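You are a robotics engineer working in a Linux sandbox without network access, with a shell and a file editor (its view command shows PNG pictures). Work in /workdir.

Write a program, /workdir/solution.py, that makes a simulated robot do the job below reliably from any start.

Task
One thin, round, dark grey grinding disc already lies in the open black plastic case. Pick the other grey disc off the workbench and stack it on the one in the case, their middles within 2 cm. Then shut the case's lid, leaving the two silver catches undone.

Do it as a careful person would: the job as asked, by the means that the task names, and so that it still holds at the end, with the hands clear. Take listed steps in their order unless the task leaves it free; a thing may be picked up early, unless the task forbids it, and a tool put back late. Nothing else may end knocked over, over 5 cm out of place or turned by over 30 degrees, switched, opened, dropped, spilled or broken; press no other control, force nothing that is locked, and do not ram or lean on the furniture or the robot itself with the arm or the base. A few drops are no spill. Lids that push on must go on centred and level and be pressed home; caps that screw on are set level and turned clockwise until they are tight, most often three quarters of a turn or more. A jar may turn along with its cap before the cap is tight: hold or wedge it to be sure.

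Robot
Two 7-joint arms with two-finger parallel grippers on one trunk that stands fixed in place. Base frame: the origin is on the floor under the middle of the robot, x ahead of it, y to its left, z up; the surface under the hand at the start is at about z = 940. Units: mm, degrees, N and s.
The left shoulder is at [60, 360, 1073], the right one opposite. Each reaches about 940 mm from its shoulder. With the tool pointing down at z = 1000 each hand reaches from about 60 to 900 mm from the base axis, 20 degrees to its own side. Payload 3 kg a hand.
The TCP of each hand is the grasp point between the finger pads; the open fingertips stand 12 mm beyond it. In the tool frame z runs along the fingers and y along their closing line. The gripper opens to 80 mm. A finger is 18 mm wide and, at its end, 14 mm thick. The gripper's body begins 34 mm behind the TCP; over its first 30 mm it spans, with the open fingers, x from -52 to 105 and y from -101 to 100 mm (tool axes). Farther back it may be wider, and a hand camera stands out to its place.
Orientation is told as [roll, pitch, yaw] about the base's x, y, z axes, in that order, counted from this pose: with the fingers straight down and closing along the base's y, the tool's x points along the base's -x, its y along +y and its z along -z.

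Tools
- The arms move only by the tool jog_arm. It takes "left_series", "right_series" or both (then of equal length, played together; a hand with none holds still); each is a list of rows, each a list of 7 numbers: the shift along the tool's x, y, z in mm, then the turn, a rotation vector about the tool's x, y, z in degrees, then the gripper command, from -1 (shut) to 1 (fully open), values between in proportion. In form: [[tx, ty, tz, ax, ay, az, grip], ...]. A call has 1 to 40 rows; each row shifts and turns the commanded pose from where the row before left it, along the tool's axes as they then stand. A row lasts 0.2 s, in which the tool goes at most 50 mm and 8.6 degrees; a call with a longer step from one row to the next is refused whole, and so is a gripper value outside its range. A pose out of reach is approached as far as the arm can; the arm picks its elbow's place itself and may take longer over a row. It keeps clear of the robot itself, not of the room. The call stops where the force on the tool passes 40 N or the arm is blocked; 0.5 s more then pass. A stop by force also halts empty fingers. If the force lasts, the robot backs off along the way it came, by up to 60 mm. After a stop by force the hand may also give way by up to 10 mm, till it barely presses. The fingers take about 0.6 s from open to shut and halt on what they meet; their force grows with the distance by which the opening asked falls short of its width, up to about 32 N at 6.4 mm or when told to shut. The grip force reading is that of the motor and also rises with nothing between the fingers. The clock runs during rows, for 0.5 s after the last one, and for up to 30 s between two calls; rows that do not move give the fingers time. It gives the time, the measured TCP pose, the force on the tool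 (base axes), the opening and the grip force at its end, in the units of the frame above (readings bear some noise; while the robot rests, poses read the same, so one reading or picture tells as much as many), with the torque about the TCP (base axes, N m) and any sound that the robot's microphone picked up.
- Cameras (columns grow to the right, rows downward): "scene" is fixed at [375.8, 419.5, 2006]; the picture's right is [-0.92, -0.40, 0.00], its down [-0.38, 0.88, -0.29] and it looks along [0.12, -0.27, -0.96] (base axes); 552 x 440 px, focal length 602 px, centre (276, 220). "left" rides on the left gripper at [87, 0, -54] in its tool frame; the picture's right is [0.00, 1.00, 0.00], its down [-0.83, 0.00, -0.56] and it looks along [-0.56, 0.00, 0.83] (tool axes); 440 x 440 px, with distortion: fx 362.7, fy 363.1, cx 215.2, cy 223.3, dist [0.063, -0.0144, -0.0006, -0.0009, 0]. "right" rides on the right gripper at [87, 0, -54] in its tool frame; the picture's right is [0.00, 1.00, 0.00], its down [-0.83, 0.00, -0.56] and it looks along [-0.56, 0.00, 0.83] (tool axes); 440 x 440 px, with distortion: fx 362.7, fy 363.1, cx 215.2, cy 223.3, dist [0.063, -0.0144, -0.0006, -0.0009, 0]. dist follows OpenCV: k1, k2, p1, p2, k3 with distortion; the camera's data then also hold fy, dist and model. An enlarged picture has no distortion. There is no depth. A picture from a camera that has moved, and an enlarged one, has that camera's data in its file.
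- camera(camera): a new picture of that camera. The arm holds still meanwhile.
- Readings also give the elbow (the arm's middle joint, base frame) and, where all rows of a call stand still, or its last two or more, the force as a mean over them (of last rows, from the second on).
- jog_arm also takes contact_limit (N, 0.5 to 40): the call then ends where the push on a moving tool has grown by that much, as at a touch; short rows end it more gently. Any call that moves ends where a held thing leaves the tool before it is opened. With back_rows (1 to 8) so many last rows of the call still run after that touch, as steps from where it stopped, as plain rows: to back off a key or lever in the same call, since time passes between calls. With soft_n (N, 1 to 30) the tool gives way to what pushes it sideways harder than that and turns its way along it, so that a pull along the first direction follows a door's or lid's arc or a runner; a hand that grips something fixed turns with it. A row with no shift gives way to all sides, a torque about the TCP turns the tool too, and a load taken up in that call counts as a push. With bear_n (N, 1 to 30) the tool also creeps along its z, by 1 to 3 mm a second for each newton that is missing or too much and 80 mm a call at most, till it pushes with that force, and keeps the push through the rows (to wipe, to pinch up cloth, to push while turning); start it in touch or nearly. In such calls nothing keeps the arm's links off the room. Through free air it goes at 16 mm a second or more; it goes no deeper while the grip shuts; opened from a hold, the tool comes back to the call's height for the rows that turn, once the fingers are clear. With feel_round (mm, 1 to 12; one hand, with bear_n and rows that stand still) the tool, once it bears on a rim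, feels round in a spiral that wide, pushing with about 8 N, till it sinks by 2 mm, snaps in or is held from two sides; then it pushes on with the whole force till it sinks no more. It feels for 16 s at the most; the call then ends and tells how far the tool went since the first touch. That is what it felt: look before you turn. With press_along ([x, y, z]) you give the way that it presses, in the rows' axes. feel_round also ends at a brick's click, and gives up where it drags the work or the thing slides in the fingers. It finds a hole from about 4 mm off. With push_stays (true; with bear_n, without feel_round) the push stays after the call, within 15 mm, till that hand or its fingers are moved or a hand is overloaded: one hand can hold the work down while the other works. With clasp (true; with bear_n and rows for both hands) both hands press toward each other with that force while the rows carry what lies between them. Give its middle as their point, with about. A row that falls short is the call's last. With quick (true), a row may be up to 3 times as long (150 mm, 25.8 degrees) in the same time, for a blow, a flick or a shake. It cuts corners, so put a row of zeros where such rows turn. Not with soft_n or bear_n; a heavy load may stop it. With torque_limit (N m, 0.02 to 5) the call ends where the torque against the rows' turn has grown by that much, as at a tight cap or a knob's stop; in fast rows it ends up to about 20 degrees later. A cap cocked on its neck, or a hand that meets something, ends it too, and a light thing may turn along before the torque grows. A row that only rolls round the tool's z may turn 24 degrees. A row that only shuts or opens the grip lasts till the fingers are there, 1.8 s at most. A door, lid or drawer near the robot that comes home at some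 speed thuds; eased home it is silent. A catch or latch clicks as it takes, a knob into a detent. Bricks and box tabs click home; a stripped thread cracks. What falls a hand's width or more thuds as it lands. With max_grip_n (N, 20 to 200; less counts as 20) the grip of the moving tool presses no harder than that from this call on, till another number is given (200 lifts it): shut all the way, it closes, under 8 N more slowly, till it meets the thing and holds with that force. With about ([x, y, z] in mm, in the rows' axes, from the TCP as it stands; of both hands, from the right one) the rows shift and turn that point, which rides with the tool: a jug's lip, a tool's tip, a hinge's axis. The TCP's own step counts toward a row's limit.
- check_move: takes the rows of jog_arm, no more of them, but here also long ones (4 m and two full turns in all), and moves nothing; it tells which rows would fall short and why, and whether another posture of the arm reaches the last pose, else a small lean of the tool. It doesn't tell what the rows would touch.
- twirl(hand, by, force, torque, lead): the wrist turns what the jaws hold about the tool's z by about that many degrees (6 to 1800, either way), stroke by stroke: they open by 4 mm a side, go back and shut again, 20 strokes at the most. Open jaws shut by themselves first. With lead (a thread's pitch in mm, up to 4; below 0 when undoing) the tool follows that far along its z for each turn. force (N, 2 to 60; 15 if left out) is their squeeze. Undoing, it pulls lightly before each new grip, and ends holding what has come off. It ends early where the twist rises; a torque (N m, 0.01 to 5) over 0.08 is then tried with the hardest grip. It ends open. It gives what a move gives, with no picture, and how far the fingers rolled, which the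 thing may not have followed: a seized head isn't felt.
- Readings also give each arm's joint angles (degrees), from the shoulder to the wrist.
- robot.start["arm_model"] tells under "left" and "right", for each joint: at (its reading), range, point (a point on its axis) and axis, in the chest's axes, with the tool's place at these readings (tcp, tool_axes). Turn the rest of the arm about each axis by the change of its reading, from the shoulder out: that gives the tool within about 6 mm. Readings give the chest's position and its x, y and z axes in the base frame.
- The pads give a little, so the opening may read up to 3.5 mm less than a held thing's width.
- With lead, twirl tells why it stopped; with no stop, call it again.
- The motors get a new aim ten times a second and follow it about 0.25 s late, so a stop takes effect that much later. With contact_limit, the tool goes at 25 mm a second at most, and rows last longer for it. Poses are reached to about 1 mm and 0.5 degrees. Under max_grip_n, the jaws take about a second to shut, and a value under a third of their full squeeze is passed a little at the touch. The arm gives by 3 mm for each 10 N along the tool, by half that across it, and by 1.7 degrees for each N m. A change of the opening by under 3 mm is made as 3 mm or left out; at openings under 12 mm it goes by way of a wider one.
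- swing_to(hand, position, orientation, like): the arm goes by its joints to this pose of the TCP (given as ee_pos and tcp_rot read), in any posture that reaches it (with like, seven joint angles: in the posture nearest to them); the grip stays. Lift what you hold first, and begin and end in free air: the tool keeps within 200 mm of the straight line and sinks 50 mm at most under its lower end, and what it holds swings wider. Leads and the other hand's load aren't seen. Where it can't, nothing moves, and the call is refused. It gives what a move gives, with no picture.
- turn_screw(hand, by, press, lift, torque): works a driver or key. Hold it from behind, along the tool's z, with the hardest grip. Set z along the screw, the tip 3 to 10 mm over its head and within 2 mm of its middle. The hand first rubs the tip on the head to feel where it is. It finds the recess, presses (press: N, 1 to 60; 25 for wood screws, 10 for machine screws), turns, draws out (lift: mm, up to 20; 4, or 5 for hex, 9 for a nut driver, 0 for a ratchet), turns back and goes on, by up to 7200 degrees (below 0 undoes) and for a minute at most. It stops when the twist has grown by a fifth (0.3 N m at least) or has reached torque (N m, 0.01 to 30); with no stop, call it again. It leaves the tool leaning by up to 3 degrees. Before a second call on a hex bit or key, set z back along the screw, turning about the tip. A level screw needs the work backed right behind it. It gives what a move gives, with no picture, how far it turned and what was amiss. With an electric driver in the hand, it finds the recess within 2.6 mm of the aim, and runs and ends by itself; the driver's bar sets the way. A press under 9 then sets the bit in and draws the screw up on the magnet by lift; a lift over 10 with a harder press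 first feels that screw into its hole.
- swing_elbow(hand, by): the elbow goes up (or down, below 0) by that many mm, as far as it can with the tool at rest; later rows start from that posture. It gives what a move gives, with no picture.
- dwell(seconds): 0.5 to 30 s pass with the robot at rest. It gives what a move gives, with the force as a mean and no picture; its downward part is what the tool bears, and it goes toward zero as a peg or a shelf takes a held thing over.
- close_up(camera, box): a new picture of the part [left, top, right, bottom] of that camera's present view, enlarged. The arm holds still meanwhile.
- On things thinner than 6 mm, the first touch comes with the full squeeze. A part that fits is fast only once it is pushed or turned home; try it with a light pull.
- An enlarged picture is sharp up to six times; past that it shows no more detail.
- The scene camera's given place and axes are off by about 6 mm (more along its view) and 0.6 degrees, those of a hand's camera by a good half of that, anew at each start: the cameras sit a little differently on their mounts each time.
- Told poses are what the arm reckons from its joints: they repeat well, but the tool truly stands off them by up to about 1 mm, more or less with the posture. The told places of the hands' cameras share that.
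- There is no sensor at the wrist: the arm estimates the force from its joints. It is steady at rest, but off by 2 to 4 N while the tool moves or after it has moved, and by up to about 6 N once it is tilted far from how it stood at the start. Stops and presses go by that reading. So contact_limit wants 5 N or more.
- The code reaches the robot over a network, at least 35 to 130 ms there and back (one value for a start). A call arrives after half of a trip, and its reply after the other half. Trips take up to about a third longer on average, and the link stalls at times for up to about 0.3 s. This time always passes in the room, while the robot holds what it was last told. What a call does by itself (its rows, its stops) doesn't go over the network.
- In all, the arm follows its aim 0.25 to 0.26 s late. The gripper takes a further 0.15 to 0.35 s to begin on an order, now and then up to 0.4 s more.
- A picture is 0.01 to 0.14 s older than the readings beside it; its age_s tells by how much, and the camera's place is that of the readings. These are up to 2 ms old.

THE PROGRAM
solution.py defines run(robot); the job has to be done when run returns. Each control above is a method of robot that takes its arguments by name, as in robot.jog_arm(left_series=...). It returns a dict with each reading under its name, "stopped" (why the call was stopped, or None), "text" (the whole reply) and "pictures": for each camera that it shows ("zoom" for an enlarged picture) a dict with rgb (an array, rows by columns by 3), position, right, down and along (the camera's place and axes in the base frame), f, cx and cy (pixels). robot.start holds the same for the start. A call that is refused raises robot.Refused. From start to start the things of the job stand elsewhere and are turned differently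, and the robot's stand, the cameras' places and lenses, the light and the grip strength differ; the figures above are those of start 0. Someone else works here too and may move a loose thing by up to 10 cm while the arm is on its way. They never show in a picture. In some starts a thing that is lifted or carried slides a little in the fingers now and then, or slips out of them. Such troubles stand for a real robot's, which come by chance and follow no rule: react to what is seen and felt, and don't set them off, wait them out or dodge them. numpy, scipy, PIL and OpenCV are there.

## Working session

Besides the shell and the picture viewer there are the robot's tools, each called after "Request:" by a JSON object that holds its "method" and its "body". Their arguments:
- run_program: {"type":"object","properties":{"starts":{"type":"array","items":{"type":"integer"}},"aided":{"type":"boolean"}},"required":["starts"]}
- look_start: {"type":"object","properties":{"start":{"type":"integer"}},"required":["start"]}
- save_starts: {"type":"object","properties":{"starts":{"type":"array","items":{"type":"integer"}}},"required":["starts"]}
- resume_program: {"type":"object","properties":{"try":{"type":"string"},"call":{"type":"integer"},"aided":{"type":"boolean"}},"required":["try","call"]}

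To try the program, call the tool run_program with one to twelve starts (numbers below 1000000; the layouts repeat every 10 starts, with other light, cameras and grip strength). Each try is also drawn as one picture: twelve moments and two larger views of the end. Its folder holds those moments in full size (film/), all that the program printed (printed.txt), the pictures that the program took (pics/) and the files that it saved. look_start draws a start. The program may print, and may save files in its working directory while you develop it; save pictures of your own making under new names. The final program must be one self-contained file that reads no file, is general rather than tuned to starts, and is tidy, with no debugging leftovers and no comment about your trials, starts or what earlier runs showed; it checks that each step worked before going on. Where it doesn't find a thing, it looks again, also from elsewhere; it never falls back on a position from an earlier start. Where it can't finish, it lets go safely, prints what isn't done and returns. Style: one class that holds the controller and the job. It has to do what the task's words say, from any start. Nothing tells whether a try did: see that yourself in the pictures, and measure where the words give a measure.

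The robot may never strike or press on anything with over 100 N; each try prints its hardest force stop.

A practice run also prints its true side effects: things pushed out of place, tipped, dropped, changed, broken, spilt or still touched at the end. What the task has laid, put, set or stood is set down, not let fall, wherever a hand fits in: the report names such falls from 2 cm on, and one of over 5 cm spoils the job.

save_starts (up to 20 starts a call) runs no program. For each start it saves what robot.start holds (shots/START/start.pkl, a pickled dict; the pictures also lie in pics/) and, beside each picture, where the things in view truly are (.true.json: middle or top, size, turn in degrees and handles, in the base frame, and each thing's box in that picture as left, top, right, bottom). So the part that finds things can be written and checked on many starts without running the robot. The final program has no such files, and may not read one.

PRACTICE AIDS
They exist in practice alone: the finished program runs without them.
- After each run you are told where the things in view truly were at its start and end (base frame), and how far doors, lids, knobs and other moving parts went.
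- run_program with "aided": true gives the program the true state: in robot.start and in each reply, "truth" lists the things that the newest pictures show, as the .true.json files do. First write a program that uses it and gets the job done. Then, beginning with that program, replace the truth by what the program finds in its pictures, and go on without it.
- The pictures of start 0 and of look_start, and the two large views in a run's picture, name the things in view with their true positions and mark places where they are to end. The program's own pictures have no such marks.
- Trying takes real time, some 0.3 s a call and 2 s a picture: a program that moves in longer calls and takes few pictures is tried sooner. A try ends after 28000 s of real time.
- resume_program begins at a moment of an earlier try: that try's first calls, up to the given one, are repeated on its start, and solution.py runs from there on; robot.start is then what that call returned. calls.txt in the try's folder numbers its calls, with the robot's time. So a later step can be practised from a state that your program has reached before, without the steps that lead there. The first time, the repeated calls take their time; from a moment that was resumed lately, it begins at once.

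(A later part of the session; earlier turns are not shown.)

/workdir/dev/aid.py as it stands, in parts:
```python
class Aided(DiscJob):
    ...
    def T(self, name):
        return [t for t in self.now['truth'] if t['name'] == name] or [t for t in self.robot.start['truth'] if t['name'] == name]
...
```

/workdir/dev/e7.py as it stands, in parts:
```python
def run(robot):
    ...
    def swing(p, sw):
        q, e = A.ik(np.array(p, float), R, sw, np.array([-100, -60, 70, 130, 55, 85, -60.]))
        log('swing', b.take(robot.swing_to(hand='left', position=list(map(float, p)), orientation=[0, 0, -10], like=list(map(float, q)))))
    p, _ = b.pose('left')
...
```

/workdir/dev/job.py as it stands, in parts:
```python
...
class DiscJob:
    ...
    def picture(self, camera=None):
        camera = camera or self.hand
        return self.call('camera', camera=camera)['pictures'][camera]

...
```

View /workdir/v.png

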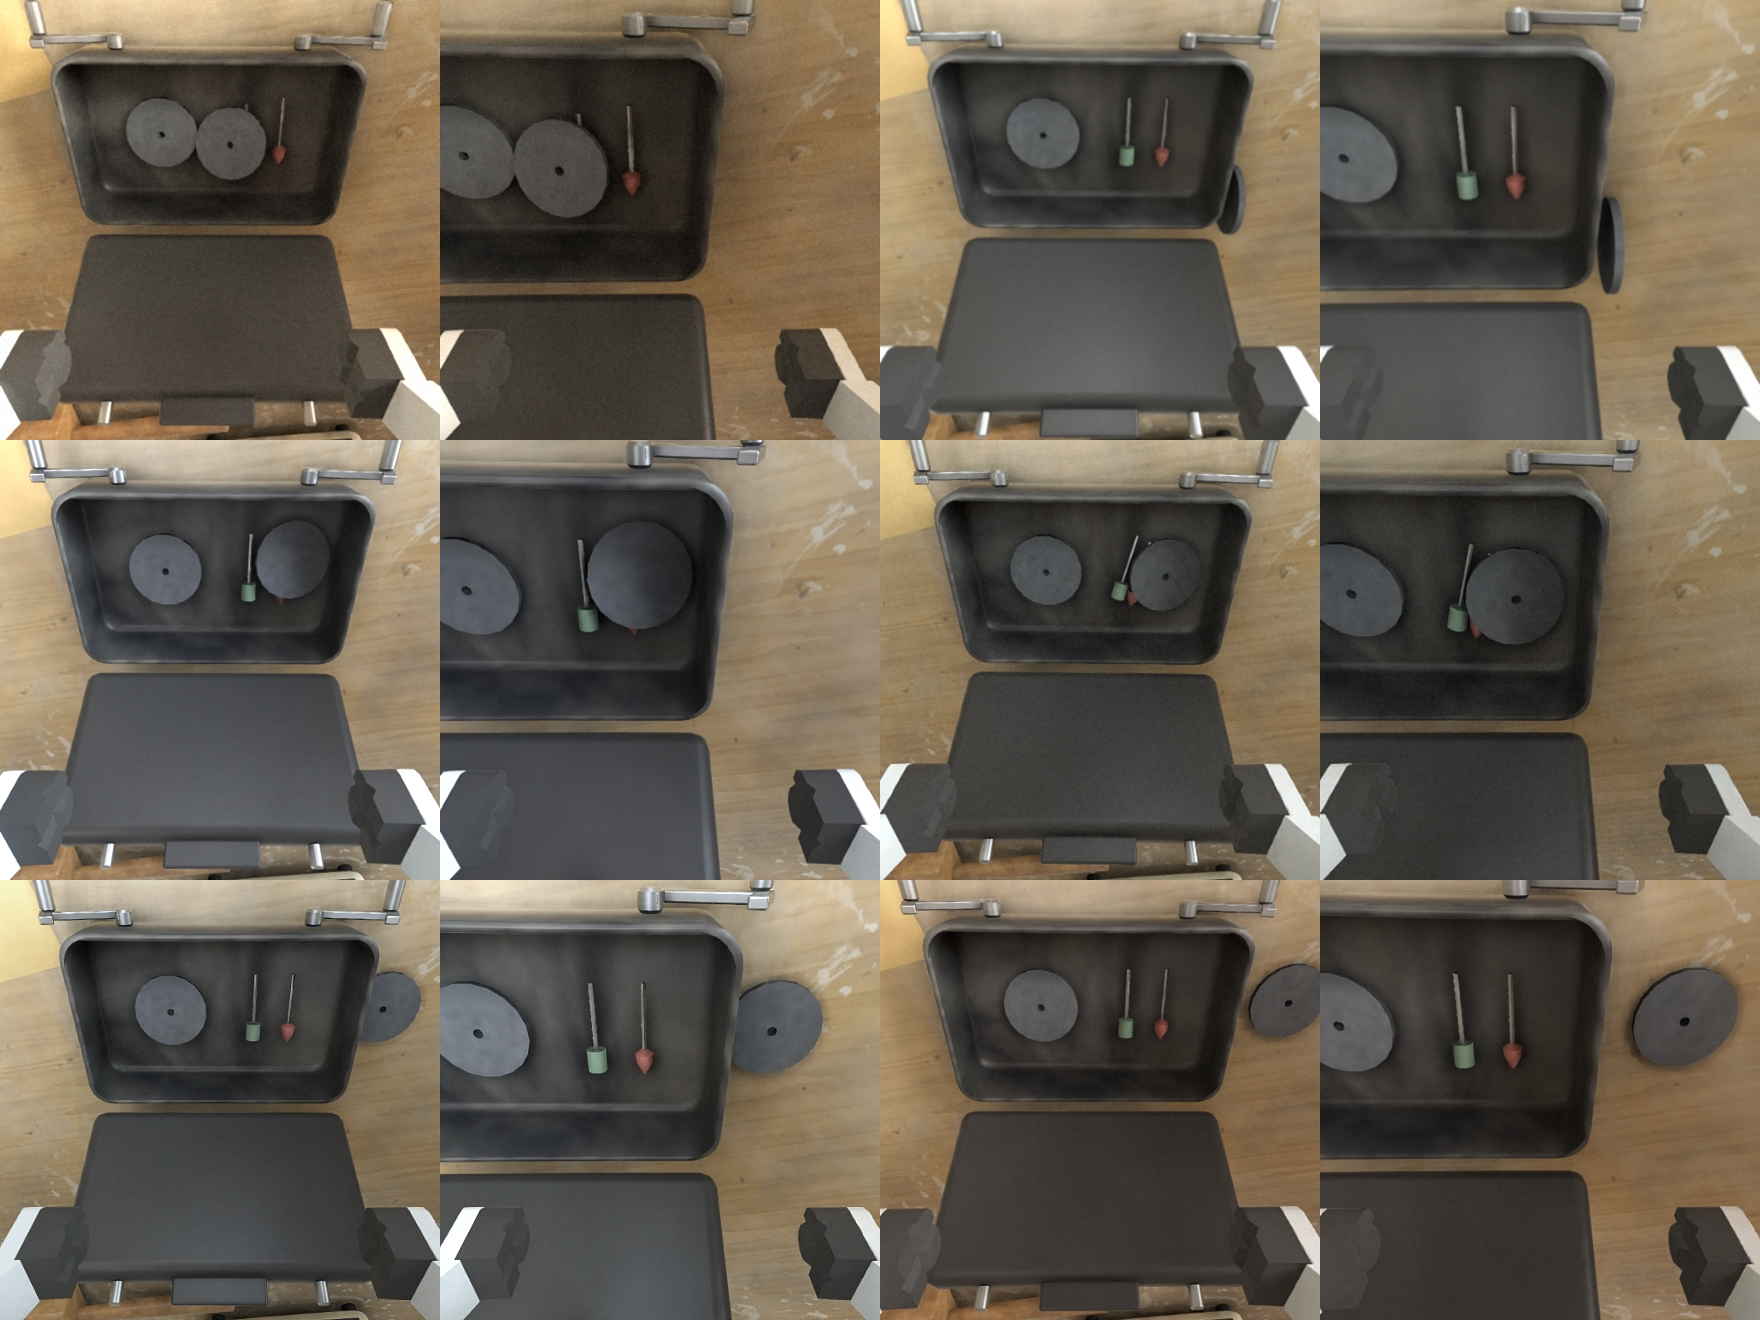

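```bash
cd /workdir; cat > dev/vis.py <<'E'
import itertools, cv2, numpy as np
from scipy import ndimage, optimize
from scipy.spatial.transform import Rotation
class Vis:
    DISC_RADIUS, DISC_THICKNESS = 30.0, 5.0
    CASE_HALF, CASE_HEIGHT, CASE_FLOOR = np.array([65.0, 105.0]), 55.0, 4.0
    HINGE, LID_THICKNESS, LID_OPEN = np.array([66.0, 56.0]), 26.5, 110.0
    CORNER = 15.0
    bench = 940.0
    @staticmethod
    def turn(angle):
        c, s = np.cos(np.radians(angle)), np.sin(np.radians(angle))
        return np.array([[c, -s], [s, c]])

    @staticmethod
    def project(picture, points):
        axes = np.array([picture['right'], picture['down'], picture['along']])
        seen = (points - picture['position']) @ axes.T
        flat = seen[..., :2] / np.maximum(seen[..., 2:], 1.0)
        k1, k2 = picture.get('dist', (0, 0))[:2]
        square = np.minimum((flat ** 2).sum(axis=-1, keepdims=True), 1.0)
        focal = [picture['f'], picture.get('fy', picture['f'])]
        return flat * (1 + k1 * square + k2 * square ** 2) * focal + [picture['cx'], picture['cy']]

    @staticmethod
    def shade(picture, ground):
        """A map in which what is looked for is lower than its ground, the bench or the case."""
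        red, _, blue = np.log(cv2.GaussianBlur(picture['rgb'].astype(np.float32), (0, 0), 0.8) + 8).T
        return {**picture, 'shade': (2 * red - blue if ground == 'bench' else -2 * blue).T}

    @staticmethod
    def sample(view, pixels):
        return ndimage.map_coordinates(view['shade'], pixels.T[::-1], order=1, cval=np.nan).T

    def circle(self, radius, height=0.0, count=24):
        angles = np.linspace(0, 2 * np.pi, count, endpoint=False)
        return np.column_stack([radius * np.cos(angles), radius * np.sin(angles), np.full(count, height)])

    def placed(self, points, poses):
        """Points of a thing, set on the bench at poses (x, y, heading)."""
        poses = np.atleast_2d(poses)
        turns = np.moveaxis(self.turn(poses[:, 2]), 2, 0)
        xy = poses[:, None, :2] + points[:, :2] @ turns.transpose(0, 2, 1)
        return np.dstack([xy, np.broadcast_to(self.bench + points[:, 2], xy.shape[:2])])

    def case_solids(self, lid):
        """Corner points of the body and of the lid at that angle, in the case's frame."""
        ring = self.circle(self.CORNER)[:, :2] @ self.turn(7.5)
        plan = ring + np.sign(ring) * (self.CASE_HALF - self.CORNER)
        def slab(*heights):
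            return np.vstack([np.column_stack([plan, np.full(len(plan), z)]) for z in heights])
        cover = slab(self.HINGE[1], self.HINGE[1] + self.LID_THICKNESS)
        cover[:, ::2] = self.HINGE + (cover[:, ::2] - self.HINGE) @ self.turn(lid)
        return slab(0, self.CASE_HEIGHT), cover

    def steps(self, view, solids, reach):
        """The step in shade across each point of the outline of convex solids; nan out of view."""
        hulls = [cv2.convexHull(self.project(view, solid).astype(np.float32))[:, 0] for solid in solids]
        steps = []
        for hull in hulls:
            sides = np.roll(hull, -1, axis=0) - hull
            lengths = np.linalg.norm(sides, axis=1) + 1e-6
            ends = np.cumsum(lengths)
            along = (np.arange(96) + 0.5) / 96 * ends[-1]
            index = np.searchsorted(ends, along)
            heading = sides[index] / lengths[index, None]
            points = hull[index] + heading * (along - ends[index] + lengths[index])[:, None]
            out = reach * heading[:, ::-1] * [1, -1]
            free = np.ones(len(points), bool)
            for other in hulls:
                if other is not hull:
                    edges, offsets = np.roll(other, -1, axis=0) - other, (points + out)[:, None] - other
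                    free &= (edges[:, 0] * offsets[..., 1] < edges[:, 1] * offsets[..., 0]).any(axis=1)
            steps.append((self.sample(view, points + out) - self.sample(view, points - out))[free])
        return np.concatenate(steps)

    def fit(self, views, solids, guess, scales, reaches=(8, 4, 1.5)):
        """Fit solids(values) to the outlines in the views. Gives the values and the share of
        the outline that is seen."""
        def steps(values, reach):
            return np.concatenate([self.steps(view, solids(values), reach) for view in views])

        values = np.array(guess, float)
        for reach in reaches:
            simplex = np.vstack([values, values + np.diag(scales) * reach])
            values = optimize.minimize(
                lambda v: -np.nan_to_num(np.tanh(steps(v, reach))).mean(), values, method='Nelder-Mead',
                options={'initial_simplex': simplex, 'xatol': 0.1, 'fatol': 1e-3}).x
        return values, np.mean(steps(values, 2.5) > 0.25)

    def candidates(self, view, poses, inside, outside, apart, count=6):
        """The poses at which a thing's points are most clearly darker than those round it."""
        def shades(points):
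            return self.sample(view, self.project(view, self.placed(points, poses)))

        level = np.nanmedian(view['shade'])
        inner, outer = shades(inside), shades(outside)
        mean = np.nan_to_num(inner, nan=level).mean(axis=1, keepdims=True)
        spread = np.abs(np.nan_to_num(inner - mean, nan=0.5)).mean(axis=1)
        score = np.nan_to_num(np.tanh(2 * (outer - mean)), nan=0.3).mean(axis=1) - spread
        found = []
        while len(found) < count and score.max() > 0.2:
            found.append(poses[score.argmax()])
            score[np.linalg.norm(poses - found[-1], axis=1) < apart] = -1
        return found

    def fit_case(self, picture, guess, lid, reaches=(8, 4, 1.5)):
        solids = self.case_solids(lid)
        return self.fit([self.shade(picture, 'bench')],
                        lambda pose: [self.placed(solid, pose)[0] for solid in solids], guess, [1, 1, 0.5], reaches)

    def search_case(self, picture):
        poses = np.mgrid[300:850:20, -500:500:20, -180:180:15].reshape(3, -1).T.astype(float)
        corners = np.vstack(self.case_solids(self.LID_OPEN))[::2]
        middles = np.repeat(corners.reshape(2, -1, 3).mean(axis=1), len(corners) // 2, axis=0)
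        outside = corners + (corners - corners.mean(axis=0)) * [0.3, 0.3, 0]
        found = self.candidates(self.shade(picture, 'bench'), poses, 0.25 * middles + 0.75 * corners, outside, 50)
        return sorted((self.fit_case(picture, pose, self.LID_OPEN) for pose in found), key=lambda f: -f[1])

    def search_discs(self, picture, centre, span):
        view = self.shade(picture, 'bench')
        poses = np.mgrid[-span:span:7, -span:span:7, 0:1].reshape(3, -1).T + [*centre, 0.0]
        solid = np.vstack([self.circle(self.DISC_RADIUS), self.circle(self.DISC_RADIUS, self.DISC_THICKNESS)])
        inside = np.vstack([self.circle(22, 3, 12), self.circle(11, 3, 6)])
        size = picture['f'] / np.linalg.norm(np.array(picture['position']) - [*centre, self.bench])
        fits = [self.fit([view], lambda xy: self.placed(solid, [*xy, 0]), pose[:2], [1 / size] * 2, (max(2.5, 5 * size), 1.5))
                for pose in self.candidates(view, poses, inside, self.circle(39, 0, 16), 40)]
        return sorted(fits, key=lambda f: -f[1])
E
cat > dev/t1.py <<'E'
import sys,pickle,json,glob,time; sys.path.insert(0,'dev')
from vis import *
V=Vis()
for i in range(20):
    s=pickle.load(open(f'shots/{i}/start.pkl','rb')); tr=sum([json.load(open(f))['things'] for f in glob.glob(f'shots/{i}/pics/*.true.json')],[])
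    c=[t for t in tr if t['name']=='bit case'][0]; c=np.array([*c['centre'][:2],c['yaw']+90]); d=[t['centre'][:2] for t in tr if t['name']=='grinding disc' and t['centre'][2]<944]
    p=s['pictures']['scene']; t=time.time()
    F=V.search_case(p); t1=time.time()-t
    D=V.search_discs(p,c[:2]+[100,0],650); t2=time.time()-t-t1
    print(i,[((f[0]-c).round().astype(int).tolist(),round(float(f[1]),2)) for f in F[:3]],'| disc',[((f[0]-(d[0] if d else 0)).round().astype(int).tolist(),round(float(f[1]),2)) for f in D[:3]],round(t1,1),round(t2,1))
E
python dev/t1.py
```

```text
0 [([5, 1, -1], 0.72), ([62, -12, 174], 0.54), ([62, -12, 174], 0.54)] | disc [([13, -1], 1.0), ([-238, -828], 0.92), ([-477, -771], 0.62)] 1.1 0.2
1 [([62, -21, -179], 0.59), ([62, -21, 181], 0.59), ([24, -76, 89], 0.46)] | disc [([1, -12], 1.0), ([-122, -587], 0.86), ([-457, 65], 0.56)] 0.9 0.2
2 [([-4, 3, 0], 0.79), ([48, -8, 174], 0.63), ([48, -8, 174], 0.63)] | disc [([2, 4], 1.0), ([-337, -841], 0.93), ([-116, -807], 0.84)] 1.0 0.2
3 [([60, 22, -92], 0.76), ([13, -5, 0], 0.71), ([48, -49, 89], 0.59)] | disc [([12, -2], 1.0), ([-295, -291], 0.47), ([-412, 28], 0.47)] 0.9 0.2
4 [([-2, -3, 0], 0.69), ([41, -43, 91], 0.61), ([61, 35, -98], 0.54)] | disc [([5, -3], 1.0), ([-186, -530], 0.88), ([-37, -276], 0.6)] 0.9 0.2
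5 [([3, 9, -1], 0.74), ([44, 3, -174], 0.63), ([125, -1, -181], 0.48)] | disc [([12, 5], 1.0), ([-85, 265], 0.76), ([-655, 14], 0.6)] 0.9 0.3
6 [([-3, -6, 1], 0.71), ([55, 23, -92], 0.63), ([31, -57, 93], 0.57)] | disc [([4, -11], 0.65), ([-313, 27], 0.59), ([-176, 35], 0.55)] 1.0 0.2
7 [([-7, -5, 3], 0.8), ([45, 26, -89], 0.73), ([32, -59, 94], 0.59)] | disc [([-10, -1], 1.0), ([-665, 180], 0.53), ([-278, -98], 0.5)] 0.9 0.2
8 [([9, 7, 1], 0.87), ([74, -7, 176], 0.58), ([64, 61, -96], 0.49)] | disc [([11, 11], 1.0), ([-466, -346], 0.6), ([-519, -65], 0.49)] 0.9 0.2
9 [([-2, -14, 1], 0.98), ([62, -30, 175], 0.59), ([57, 49, -93], 0.53)] | disc [([-1, -8], 1.0), ([-251, -869], 0.83), ([204, 64], 0.68)] 0.9 0.2
10 [([-3, -6, -1], 0.72), ([60, -21, -185], 0.57), ([63, 44, -99], 0.47)] | disc [([6, -7], 1.0), ([-138, -733], 0.74), ([-418, -394], 0.62)] 0.9 0.2
11 [([82, -17, 180], 0.7), ([82, -17, -180], 0.7), ([4, -5, 2], 0.7)] | disc [([0, -1], 1.0), ([-386, -535], 0.54), ([-122, -274], 0.54)] 1.0 0.3
12 [([8, 3, 2], 0.57), ([148, -49, 159], 0.45), ([94, 48, -108], 0.36)] | disc [([10, 2], 1.0), ([-195, -913], 0.88), ([-124, -922], 0.68)] 1.0 0.2
13 [([-6, 7, 0], 0.71), ([51, 35, -91], 0.58), ([37, 3, 186], 0.58)] | disc [([-1, 6], 1.0), ([-440, 55], 0.64), ([70, -513], 0.6)] 1.0 0.2
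14 [([-11, 16, 0], 0.77), ([34, -32, 94], 0.65), ([46, 45, -93], 0.64)] | disc [([-5, 18], 1.0), ([2, -553], 0.71), ([-570, 64], 0.65)] 1.1 0.2
15 [([81, -4, -180], 0.71), ([81, -4, 180], 0.71), ([49, 33, -89], 0.71)] | disc [([1, 7], 1.0), ([-283, -117], 0.54), ([-311, -273], 0.48)] 0.8 0.2
16 [([-2, -2, 1], 0.64), ([44, -41, 91], 0.58), ([61, -13, -179], 0.54)] | disc [([3, -5], 1.0), ([5, -438], 0.57), ([-59, -639], 0.53)] 1.0 0.2
17 [([11, -10, 1], 0.69), ([44, -43, 90], 0.58), ([64, 33, -99], 0.55)] | disc [([11, -8], 1.0), ([-542, -289], 0.58), ([-293, -265], 0.55)] 0.9 0.2
18 [([-6, 0, -1], 0.74), ([51, -6, -181], 0.61), ([51, -6, 179], 0.61)] | disc [([0, -1], 1.0), ([-562, -18], 0.68), ([-616, 53], 0.67)] 1.0 0.3
19 [([8, -16, 3], 0.96), ([8, -16, 3], 0.96), ([47, -31, 89], 0.64)] | disc [([7, -12], 1.0), ([502, -392], 0.69), ([504, -468], 0.68)] 0.9 0.3
```

```bash
cd /workdir; cat > dev/t2.py <<'E'
import sys,pickle,json,glob,time; sys.path.insert(0,'dev')
from vis import *
from PIL import Image
V=Vis()
def over(p,solids,k=3,box=None):
    im=cv2.resize(p['rgb'],None,fx=k,fy=k,interpolation=cv2.INTER_CUBIC)
    for s in solids:
        h=cv2.convexHull(((V.project(p,s)+.5)*k).astype(np.int32)); cv2.polylines(im,[h],True,(0,255,0),1)
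    return im
ims=[]
for i in (0,11,12,15):
    s=pickle.load(open(f'shots/{i}/start.pkl','rb')); tr=sum([json.load(open(f))['things'] for f in glob.glob(f'shots/{i}/pics/*.true.json')],[])
    c=[t for t in tr if t['name']=='bit case'][0]; c=np.array([*c['centre'][:2],c['yaw']+90]); p=s['pictures']['scene']
    pose,sup=V.fit_case(p,c,110); so=[V.placed(x,pose)[0] for x in V.case_solids(110)]
    m=(V.project(p,np.vstack(so)).mean(0)*2).astype(int); im=np.pad(over(p,so,2),((220,220),(220,220),(0,0)))[m[1]:m[1]+440,m[0]:m[0]+440]; ims.append(im)
ims2=[]
for r in (101,103):
    x=pickle.load(open(f'runs/012_start{r}/shots.pkl','rb'))[1]; p=x['pic']
    c=[t for t in x['truth'] if t['name']=='bit case'][0]; c=np.array([*c['centre'][:2],c['yaw']+90])
    pose,sup=V.fit_case(p,c,110); print(pose-c,sup); ims2.append(over(p,[V.placed(x,pose)[0] for x in V.case_solids(110)],2))
Image.fromarray(np.vstack([np.hstack(ims),np.hstack(ims2)])).save('v.png')
E
python dev/t2.py
```

```text
[15.20528125 -9.18934364  0.87297403] 0.3958333333333333
[ 8.43644784 -2.07983955  0.09100009] 0.5833333333333334
```

View /workdir/v.png

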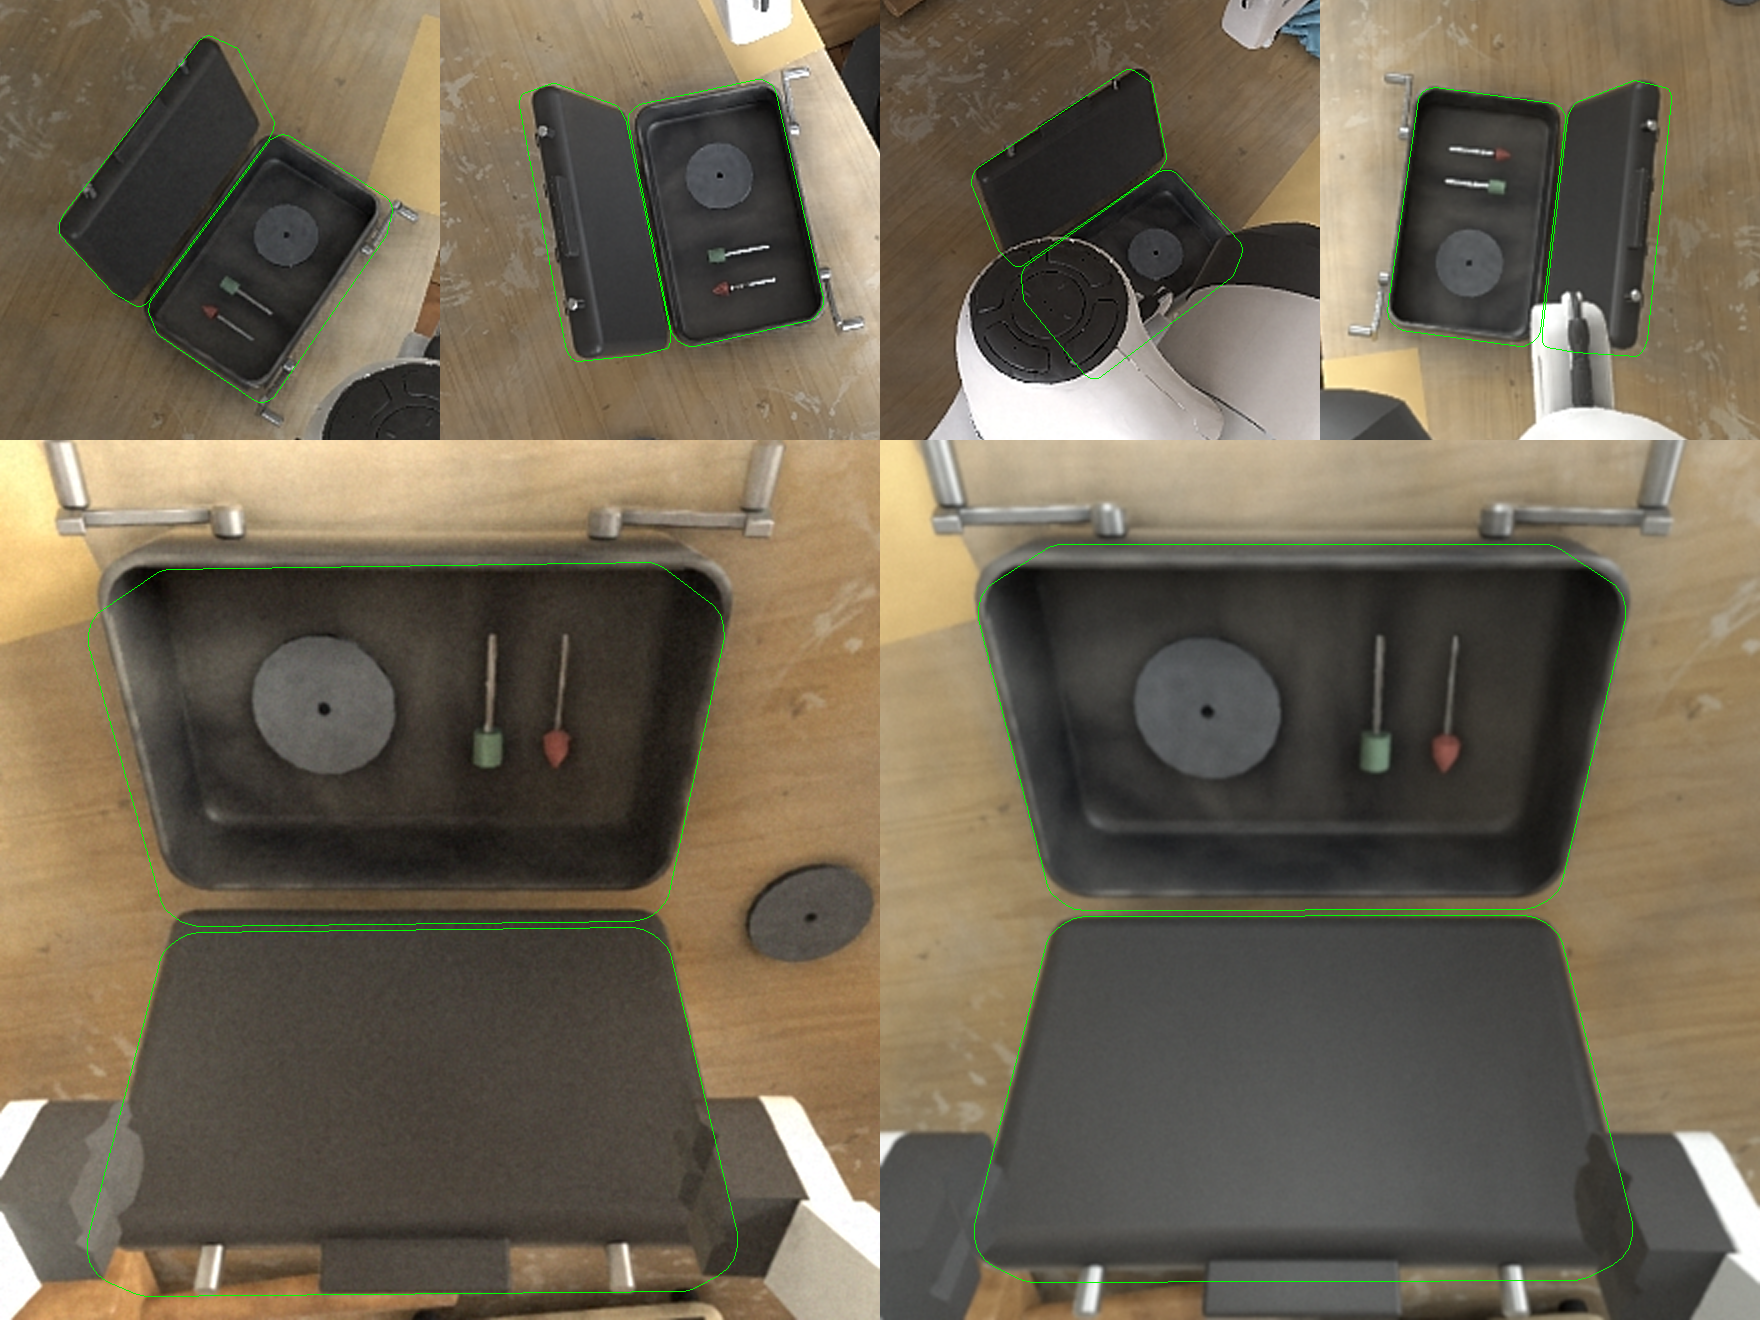

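```bash
cd /workdir; cat > dev/t3.py <<'E'
import sys,pickle,json,glob,time; sys.path.insert(0,'dev')
from vis import *
from PIL import Image
V=Vis()
data=[]
for r in glob.glob('runs/012_*')+['runs/011_start9']:
    sh=pickle.load(open(r+'/shots.pkl','rb'))
    cs=[t for x in sh for t in x['truth'] if t['name']=='bit case'][0]; c=np.array([*cs['centre'][:2],cs['yaw']+90.])
    x=sh[1]; p=x['pic']
    d=[t['centre'][:2] for t in x['truth'] if t['name']=='grinding disc' and t['centre'][2]>944][0]
    f,s=V.fit([V.shade(p,'case')],lambda xy:V.placed(V.circle(30,9),[*xy,0]),d,[1,1])
    print(r,'disc err',(f-d).round(1),round(s,2))
    data.append([V.shade(p,'bench'),c+[*(f-d),0],c])
    data.append([V.shade(sh[0]['pic'],'bench'),None,c])
def slab(hx,hy,rc,z0,z1,r0,r1,cx=0):
    ring=V.circle(1)[:,:2]@V.turn(7.5); out=[]
    for z,ins in [(z0+r0*(1-np.cos(a)),r0*(1-np.sin(a))) for a in (0,.8,1.57)]+[(z1-r1*(1-np.cos(a)),r1*(1-np.sin(a))) for a in (0,.8,1.57)]:
        pl=ring*(rc-ins)+np.sign(ring)*(np.array([hx,hy])-rc)+[cx,0]; out.append(np.column_stack([pl,np.full(24,z)]))
    return np.vstack(out)
def solids(s):
    body=slab(s[0],s[1],s[2],0,s[3],s[4],1)
    cov=slab(s[5],s[6],s[7],56+s[8],56+s[9],s[10],s[11],s[12])
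    cov[:,::2]=V.HINGE+(cov[:,::2]-V.HINGE)@V.turn(110); return body,cov
s=np.array([63,105,15,55,4,63,104,12,0,25,3,5,0.])
for d in data:
    if d[1] is None: d[1]=V.fit([d[0]],lambda p:[V.placed(x,p)[0] for x in solids(s)],d[2],[1,1,.5],(4,2))[0]
for it,reach in enumerate((4,3,2,1.5,1.5)):
    def cost(s):
        so=solids(s); return -np.mean([np.nan_to_num(np.tanh(V.steps(d[0],[V.placed(x,d[1])[0] for x in so],reach if 'dist' in d[0] else 1.5))).mean() for d in data])
    s=optimize.minimize(cost,s,method='Nelder-Mead',options={'initial_simplex':np.vstack([s,s+np.eye(len(s))*2]),'maxfev':500}).x
    so=solids(s); sup=[]
    for d in data:
        d[1],u=V.fit([d[0]],lambda p:[V.placed(x,p)[0] for x in so],d[1],[.5,.5,.25],(2,1.5)); sup.append(u)
    print(s.round(1),round(cost(s),3),np.round(sup,2))
    print('  mean err hand',np.mean([d[1]-d[2] for d in data[::2]],0).round(1),'scene',np.mean([d[1]-d[2] for d in data[1::2]],0).round(1))
for d in data[::2]: print((d[1]-d[2]).round(1))
def over(p,solids,k=2):
    im=cv2.resize(p['rgb'],None,fx=k,fy=k,interpolation=cv2.INTER_CUBIC)
    for s in solids: cv2.polylines(im,[cv2.convexHull(((V.project(p,s)+.5)*k).astype(np.int32))],True,(0,255,0),1)
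    return im
Image.fromarray(np.hstack([over(d[0],[V.placed(x,d[1])[0] for x in so]) for d in (data[0],data[4])])).save('v.png')
E
python dev/t3.py
```

```text
runs/012_start100 disc err [1.3 0.8] 1.0
runs/012_start110 disc err [-0.2  1.2] 1.0
runs/012_start103 disc err [ 2.6 -1. ] 1.0
runs/012_start106 disc err [ 0.2 -0.3] 1.0
runs/012_start108 disc err [-7.  -3.5] 1.0
runs/012_start102 disc err [-7.8  1.9] 1.0
runs/012_start101 disc err [ 1.8 -3.4] 1.0
runs/012_start107 disc err [-1.7 -4.5] 1.0
runs/012_start104 disc err [1.6 3.5] 1.0
runs/012_start105 disc err [ 0.5 -2.4] 1.0
runs/011_start9 disc err [-1.3 -2. ] 1.0
[ 60.9 101.8  14.1  57.    5.9  62.5 102.9  11.1   4.   25.3   2.5   6.4
   1.8] -0.524 [0.82 0.72 0.88 0.86 0.59 0.87 0.79 0.73 0.81 0.93 0.83 0.86 0.8  0.94
 0.85 0.92 0.82 0.8  0.87 0.85 0.48 0.79]
  mean err hand [-0.4 -1.1 -0.3] scene [ 1.1 -1.  -0.2]
[ 60.9 101.7  12.9  56.4   6.1  63.1 102.9   8.2   5.8  25.9   2.    6.8
   2.9] -0.499 [0.85 0.72 0.86 0.84 0.57 0.85 0.83 0.72 0.77 0.94 0.81 0.85 0.83 0.94
 0.85 0.92 0.82 0.8  0.86 0.84 0.56 0.79]
  mean err hand [ 0.2 -1.5 -0.2] scene [ 1.  -1.  -0.2]
[ 60.9 101.5  13.8  57.5   4.1  63.2 102.9   8.3   6.6  27.2   0.6   8.8
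   3.1] -0.46 [0.84 0.72 0.88 0.85 0.54 0.85 0.83 0.73 0.78 0.94 0.82 0.86 0.83 0.94
 0.86 0.92 0.81 0.8  0.86 0.85 0.54 0.79]
  mean err hand [ 0.3 -1.5 -0.2] scene [ 1.  -1.  -0.2]
[ 61.  101.5  14.5  57.5   3.8  63.2 103.    8.4   6.8  27.7   0.7   9.7
   3.2] -0.43 [0.83 0.72 0.86 0.85 0.57 0.85 0.81 0.72 0.8  0.93 0.83 0.86 0.82 0.94
 0.85 0.92 0.81 0.8  0.86 0.85 0.53 0.79]
  mean err hand [ 0.3 -1.4 -0.2] scene [ 1.  -1.  -0.2]
[ 60.9 101.5  14.7  57.7   3.4  63.3 103.1   8.3   7.   28.    0.8  10.3
   3.2] -0.43 [0.83 0.72 0.86 0.85 0.58 0.85 0.82 0.72 0.8  0.93 0.83 0.86 0.82 0.94
 0.84 0.92 0.82 0.8  0.87 0.85 0.54 0.79]
  mean err hand [ 0.3 -1.4 -0.2] scene [ 1.  -1.  -0.2]
[ 1.1 -0.5 -0.2]
[ 1.6  1.5 -0.7]
[ 5.2  0.2 -0. ]
[ 0.  -1.3 -0.3]
[-4.9 -2.4 -0.2]
[-7.4  0.7  0.1]
[ 1.8 -4.6  0.1]
[-0.4 -6.   0.1]
[ 1.9  2.6 -0.1]
[ 1.4 -3.5  0.2]
[ 2.7 -2.4 -0.8]
```

View /workdir/v.png

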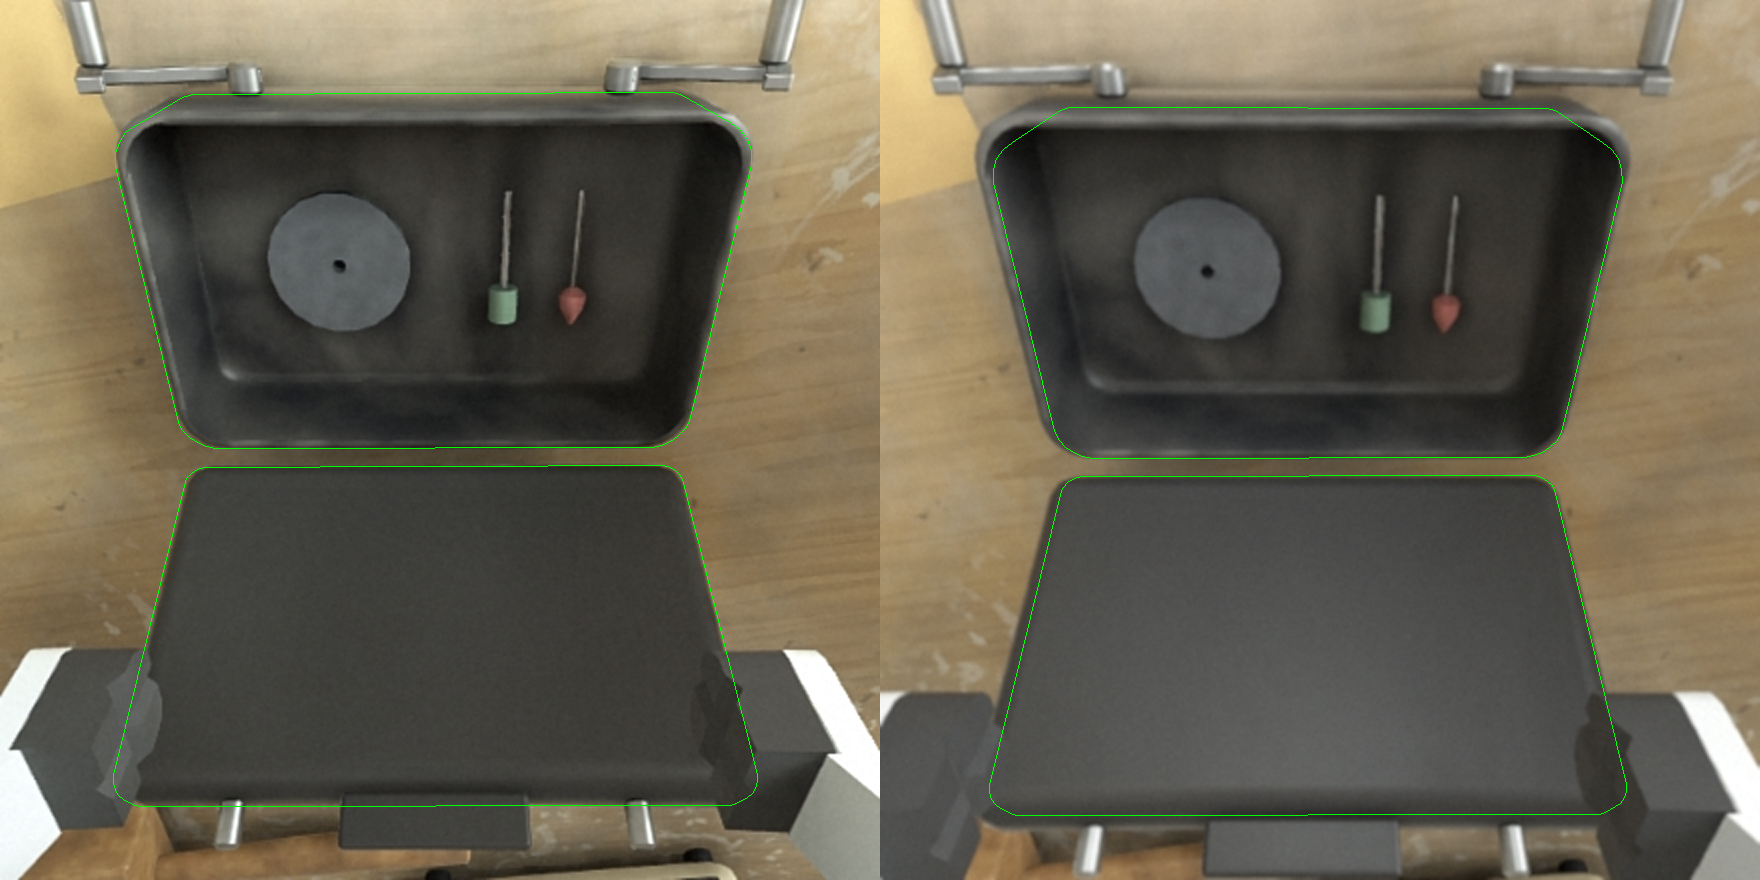

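```bash
cd /workdir; cat > dev/t4.py <<'E'
import sys,pickle,json,glob,time; sys.path.insert(0,'dev')
from vis import *
from PIL import Image
V=Vis()
def axes(rot): return Rotation.from_euler('xyz',rot,degrees=True).as_matrix()
data=[]
cyl=np.vstack([V.circle(30),V.circle(30,5)])
for r in sorted(glob.glob('runs/012_*')+['runs/011_start9']):
    sh=pickle.load(open(r+'/shots.pkl','rb'))
    cs=[t for x in sh for t in x['truth'] if t['name']=='bit case'][0]; c=np.array([*cs['centre'][:2],cs['yaw']+90.])
    out=[]
    for x in sh[:9]:
        if x['cam']!='left': continue
        for t in x['truth']:
            if t['name']!='grinding disc' or t['tilt']>2: continue
            d=np.array(t['centre']); px=V.project(x['pic'],d)
            if not(70<px[0]<370 and 50<px[1]<380): continue
            ins=d[2]>944
            f,s=V.fit([V.shade(x['pic'],'case' if ins else 'bench')],lambda v:V.placed((V.circle(30,9) if ins else cyl)+[0,0,v[2]],[*v[:2],0]),[*d[:2],0],[.7,.7,.7],(12,6,3,1.5))
            e=axes(x['rot']).T@(f-[*d[:2],0]); out.append((round(x['tcp'][2]-940),e.round(1).tolist(),round(float(s),2)))
    print(r[-3:],out[:5])
    e=np.median([o[1] for o in out if o[0]<130 and o[2]>.6],0)
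    for x in (sh[1],)+((sh[-1],) if r[-3:] in('100','110') else ()):
        p=dict(x['pic']); p['position']=np.array(p['position'])-axes(x['rot'])@e
        data.append([V.shade(p,'bench'),c.copy(),c,0 if x is sh[-1] else 110])
    data.append([V.shade(sh[0]['pic'],'bench'),None,c,110])
def slab(hx,hy,rc,z0,z1,cx=0):
    ring=V.circle(rc)[:,:2]@V.turn(7.5); pl=ring+np.sign(ring)*(np.array([hx,hy])-rc)+[cx,0]
    return np.vstack([np.column_stack([pl,np.full(24,z)]) for z in (z0,z1)])
def solids(s,lid):
    body=slab(s[0],s[1],s[2],0,55); cov=slab(s[3],s[1],s[2],56+s[4],56+s[5],s[6])
    cov[:,::2]=V.HINGE+(cov[:,::2]-V.HINGE)@V.turn(lid); return body,cov
s=np.array([62,103,12,62,6,24,2.])
for d in data:
    if d[1] is None: d[1]=V.fit([d[0]],lambda p:[V.placed(x,p)[0] for x in solids(s,110)],d[2],[1,1,.5],(4,2))[0]
for it,reach in enumerate((4,2,1.5)):
    def cost(s): return -np.mean([np.nan_to_num(np.tanh(V.steps(d[0],[V.placed(x,d[1])[0] for x in solids(s,d[3])],reach if 'dist' in d[0] else 1.5))).mean() for d in data])
    s=optimize.minimize(cost,s,method='Nelder-Mead',options={'initial_simplex':np.vstack([s,s+np.eye(len(s))*2]),'maxfev':400}).x
    sup=[]
    for d in data:
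        so=solids(s,d[3]); d[1],u=V.fit([d[0]],lambda p:[V.placed(x,p)[0] for x in so],d[1],[.5,.5,.25],(2,1.5)); sup.append(u)
    print(s.round(1),round(cost(s),3),np.round(sup,2))
print([(d[1]-d[2]).round(1).tolist() for d in data if 'dist' in d[0]])
def over(p,solids,k=2):
    im=cv2.resize(p['rgb'],None,fx=k,fy=k,interpolation=cv2.INTER_CUBIC)
    for s in solids: cv2.polylines(im,[cv2.convexHull(((V.project(p,s)+.5)*k).astype(np.int32))],True,(0,255,0),1)
    return im
Image.fromarray(np.hstack([over(d[0],[V.placed(x,d[1])[0] for x in solids(s,d[3])]) for d in (data[3],data[9])])).save('v.png')
E
python dev/t4.py
```

```text
Traceback (most recent call last):
  File "/workdir/dev/t4.py", line 20, in <module>
    e=axes(x['rot']).T@(f-[*d[:2],0]); out.append((round(x['tcp'][2]-940),e.round(1).tolist(),round(float(s),2)))
      ~~~~^^^^^^^^^^
  File "/workdir/dev/t4.py", line 5, in axes
    def axes(rot): return Rotation.from_euler('xyz',rot,degrees=True).as_matrix()
                          ~~~~~~~~~~~~~~~~~~~^^^^^^^^^^^^^^^^^^^^^^^^
  File "scipy/spatial/transform/_rotation.pyx", line 1428, in scipy.spatial.transform._rotation.Rotation.from_euler
  File "scipy/spatial/transform/_rotation.pyx", line 541, in scipy.spatial.transform._rotation._format_angles
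ValueError: Expected `angles` to be at most 2-dimensional with width equal to number of axes specified, got () for shape
```

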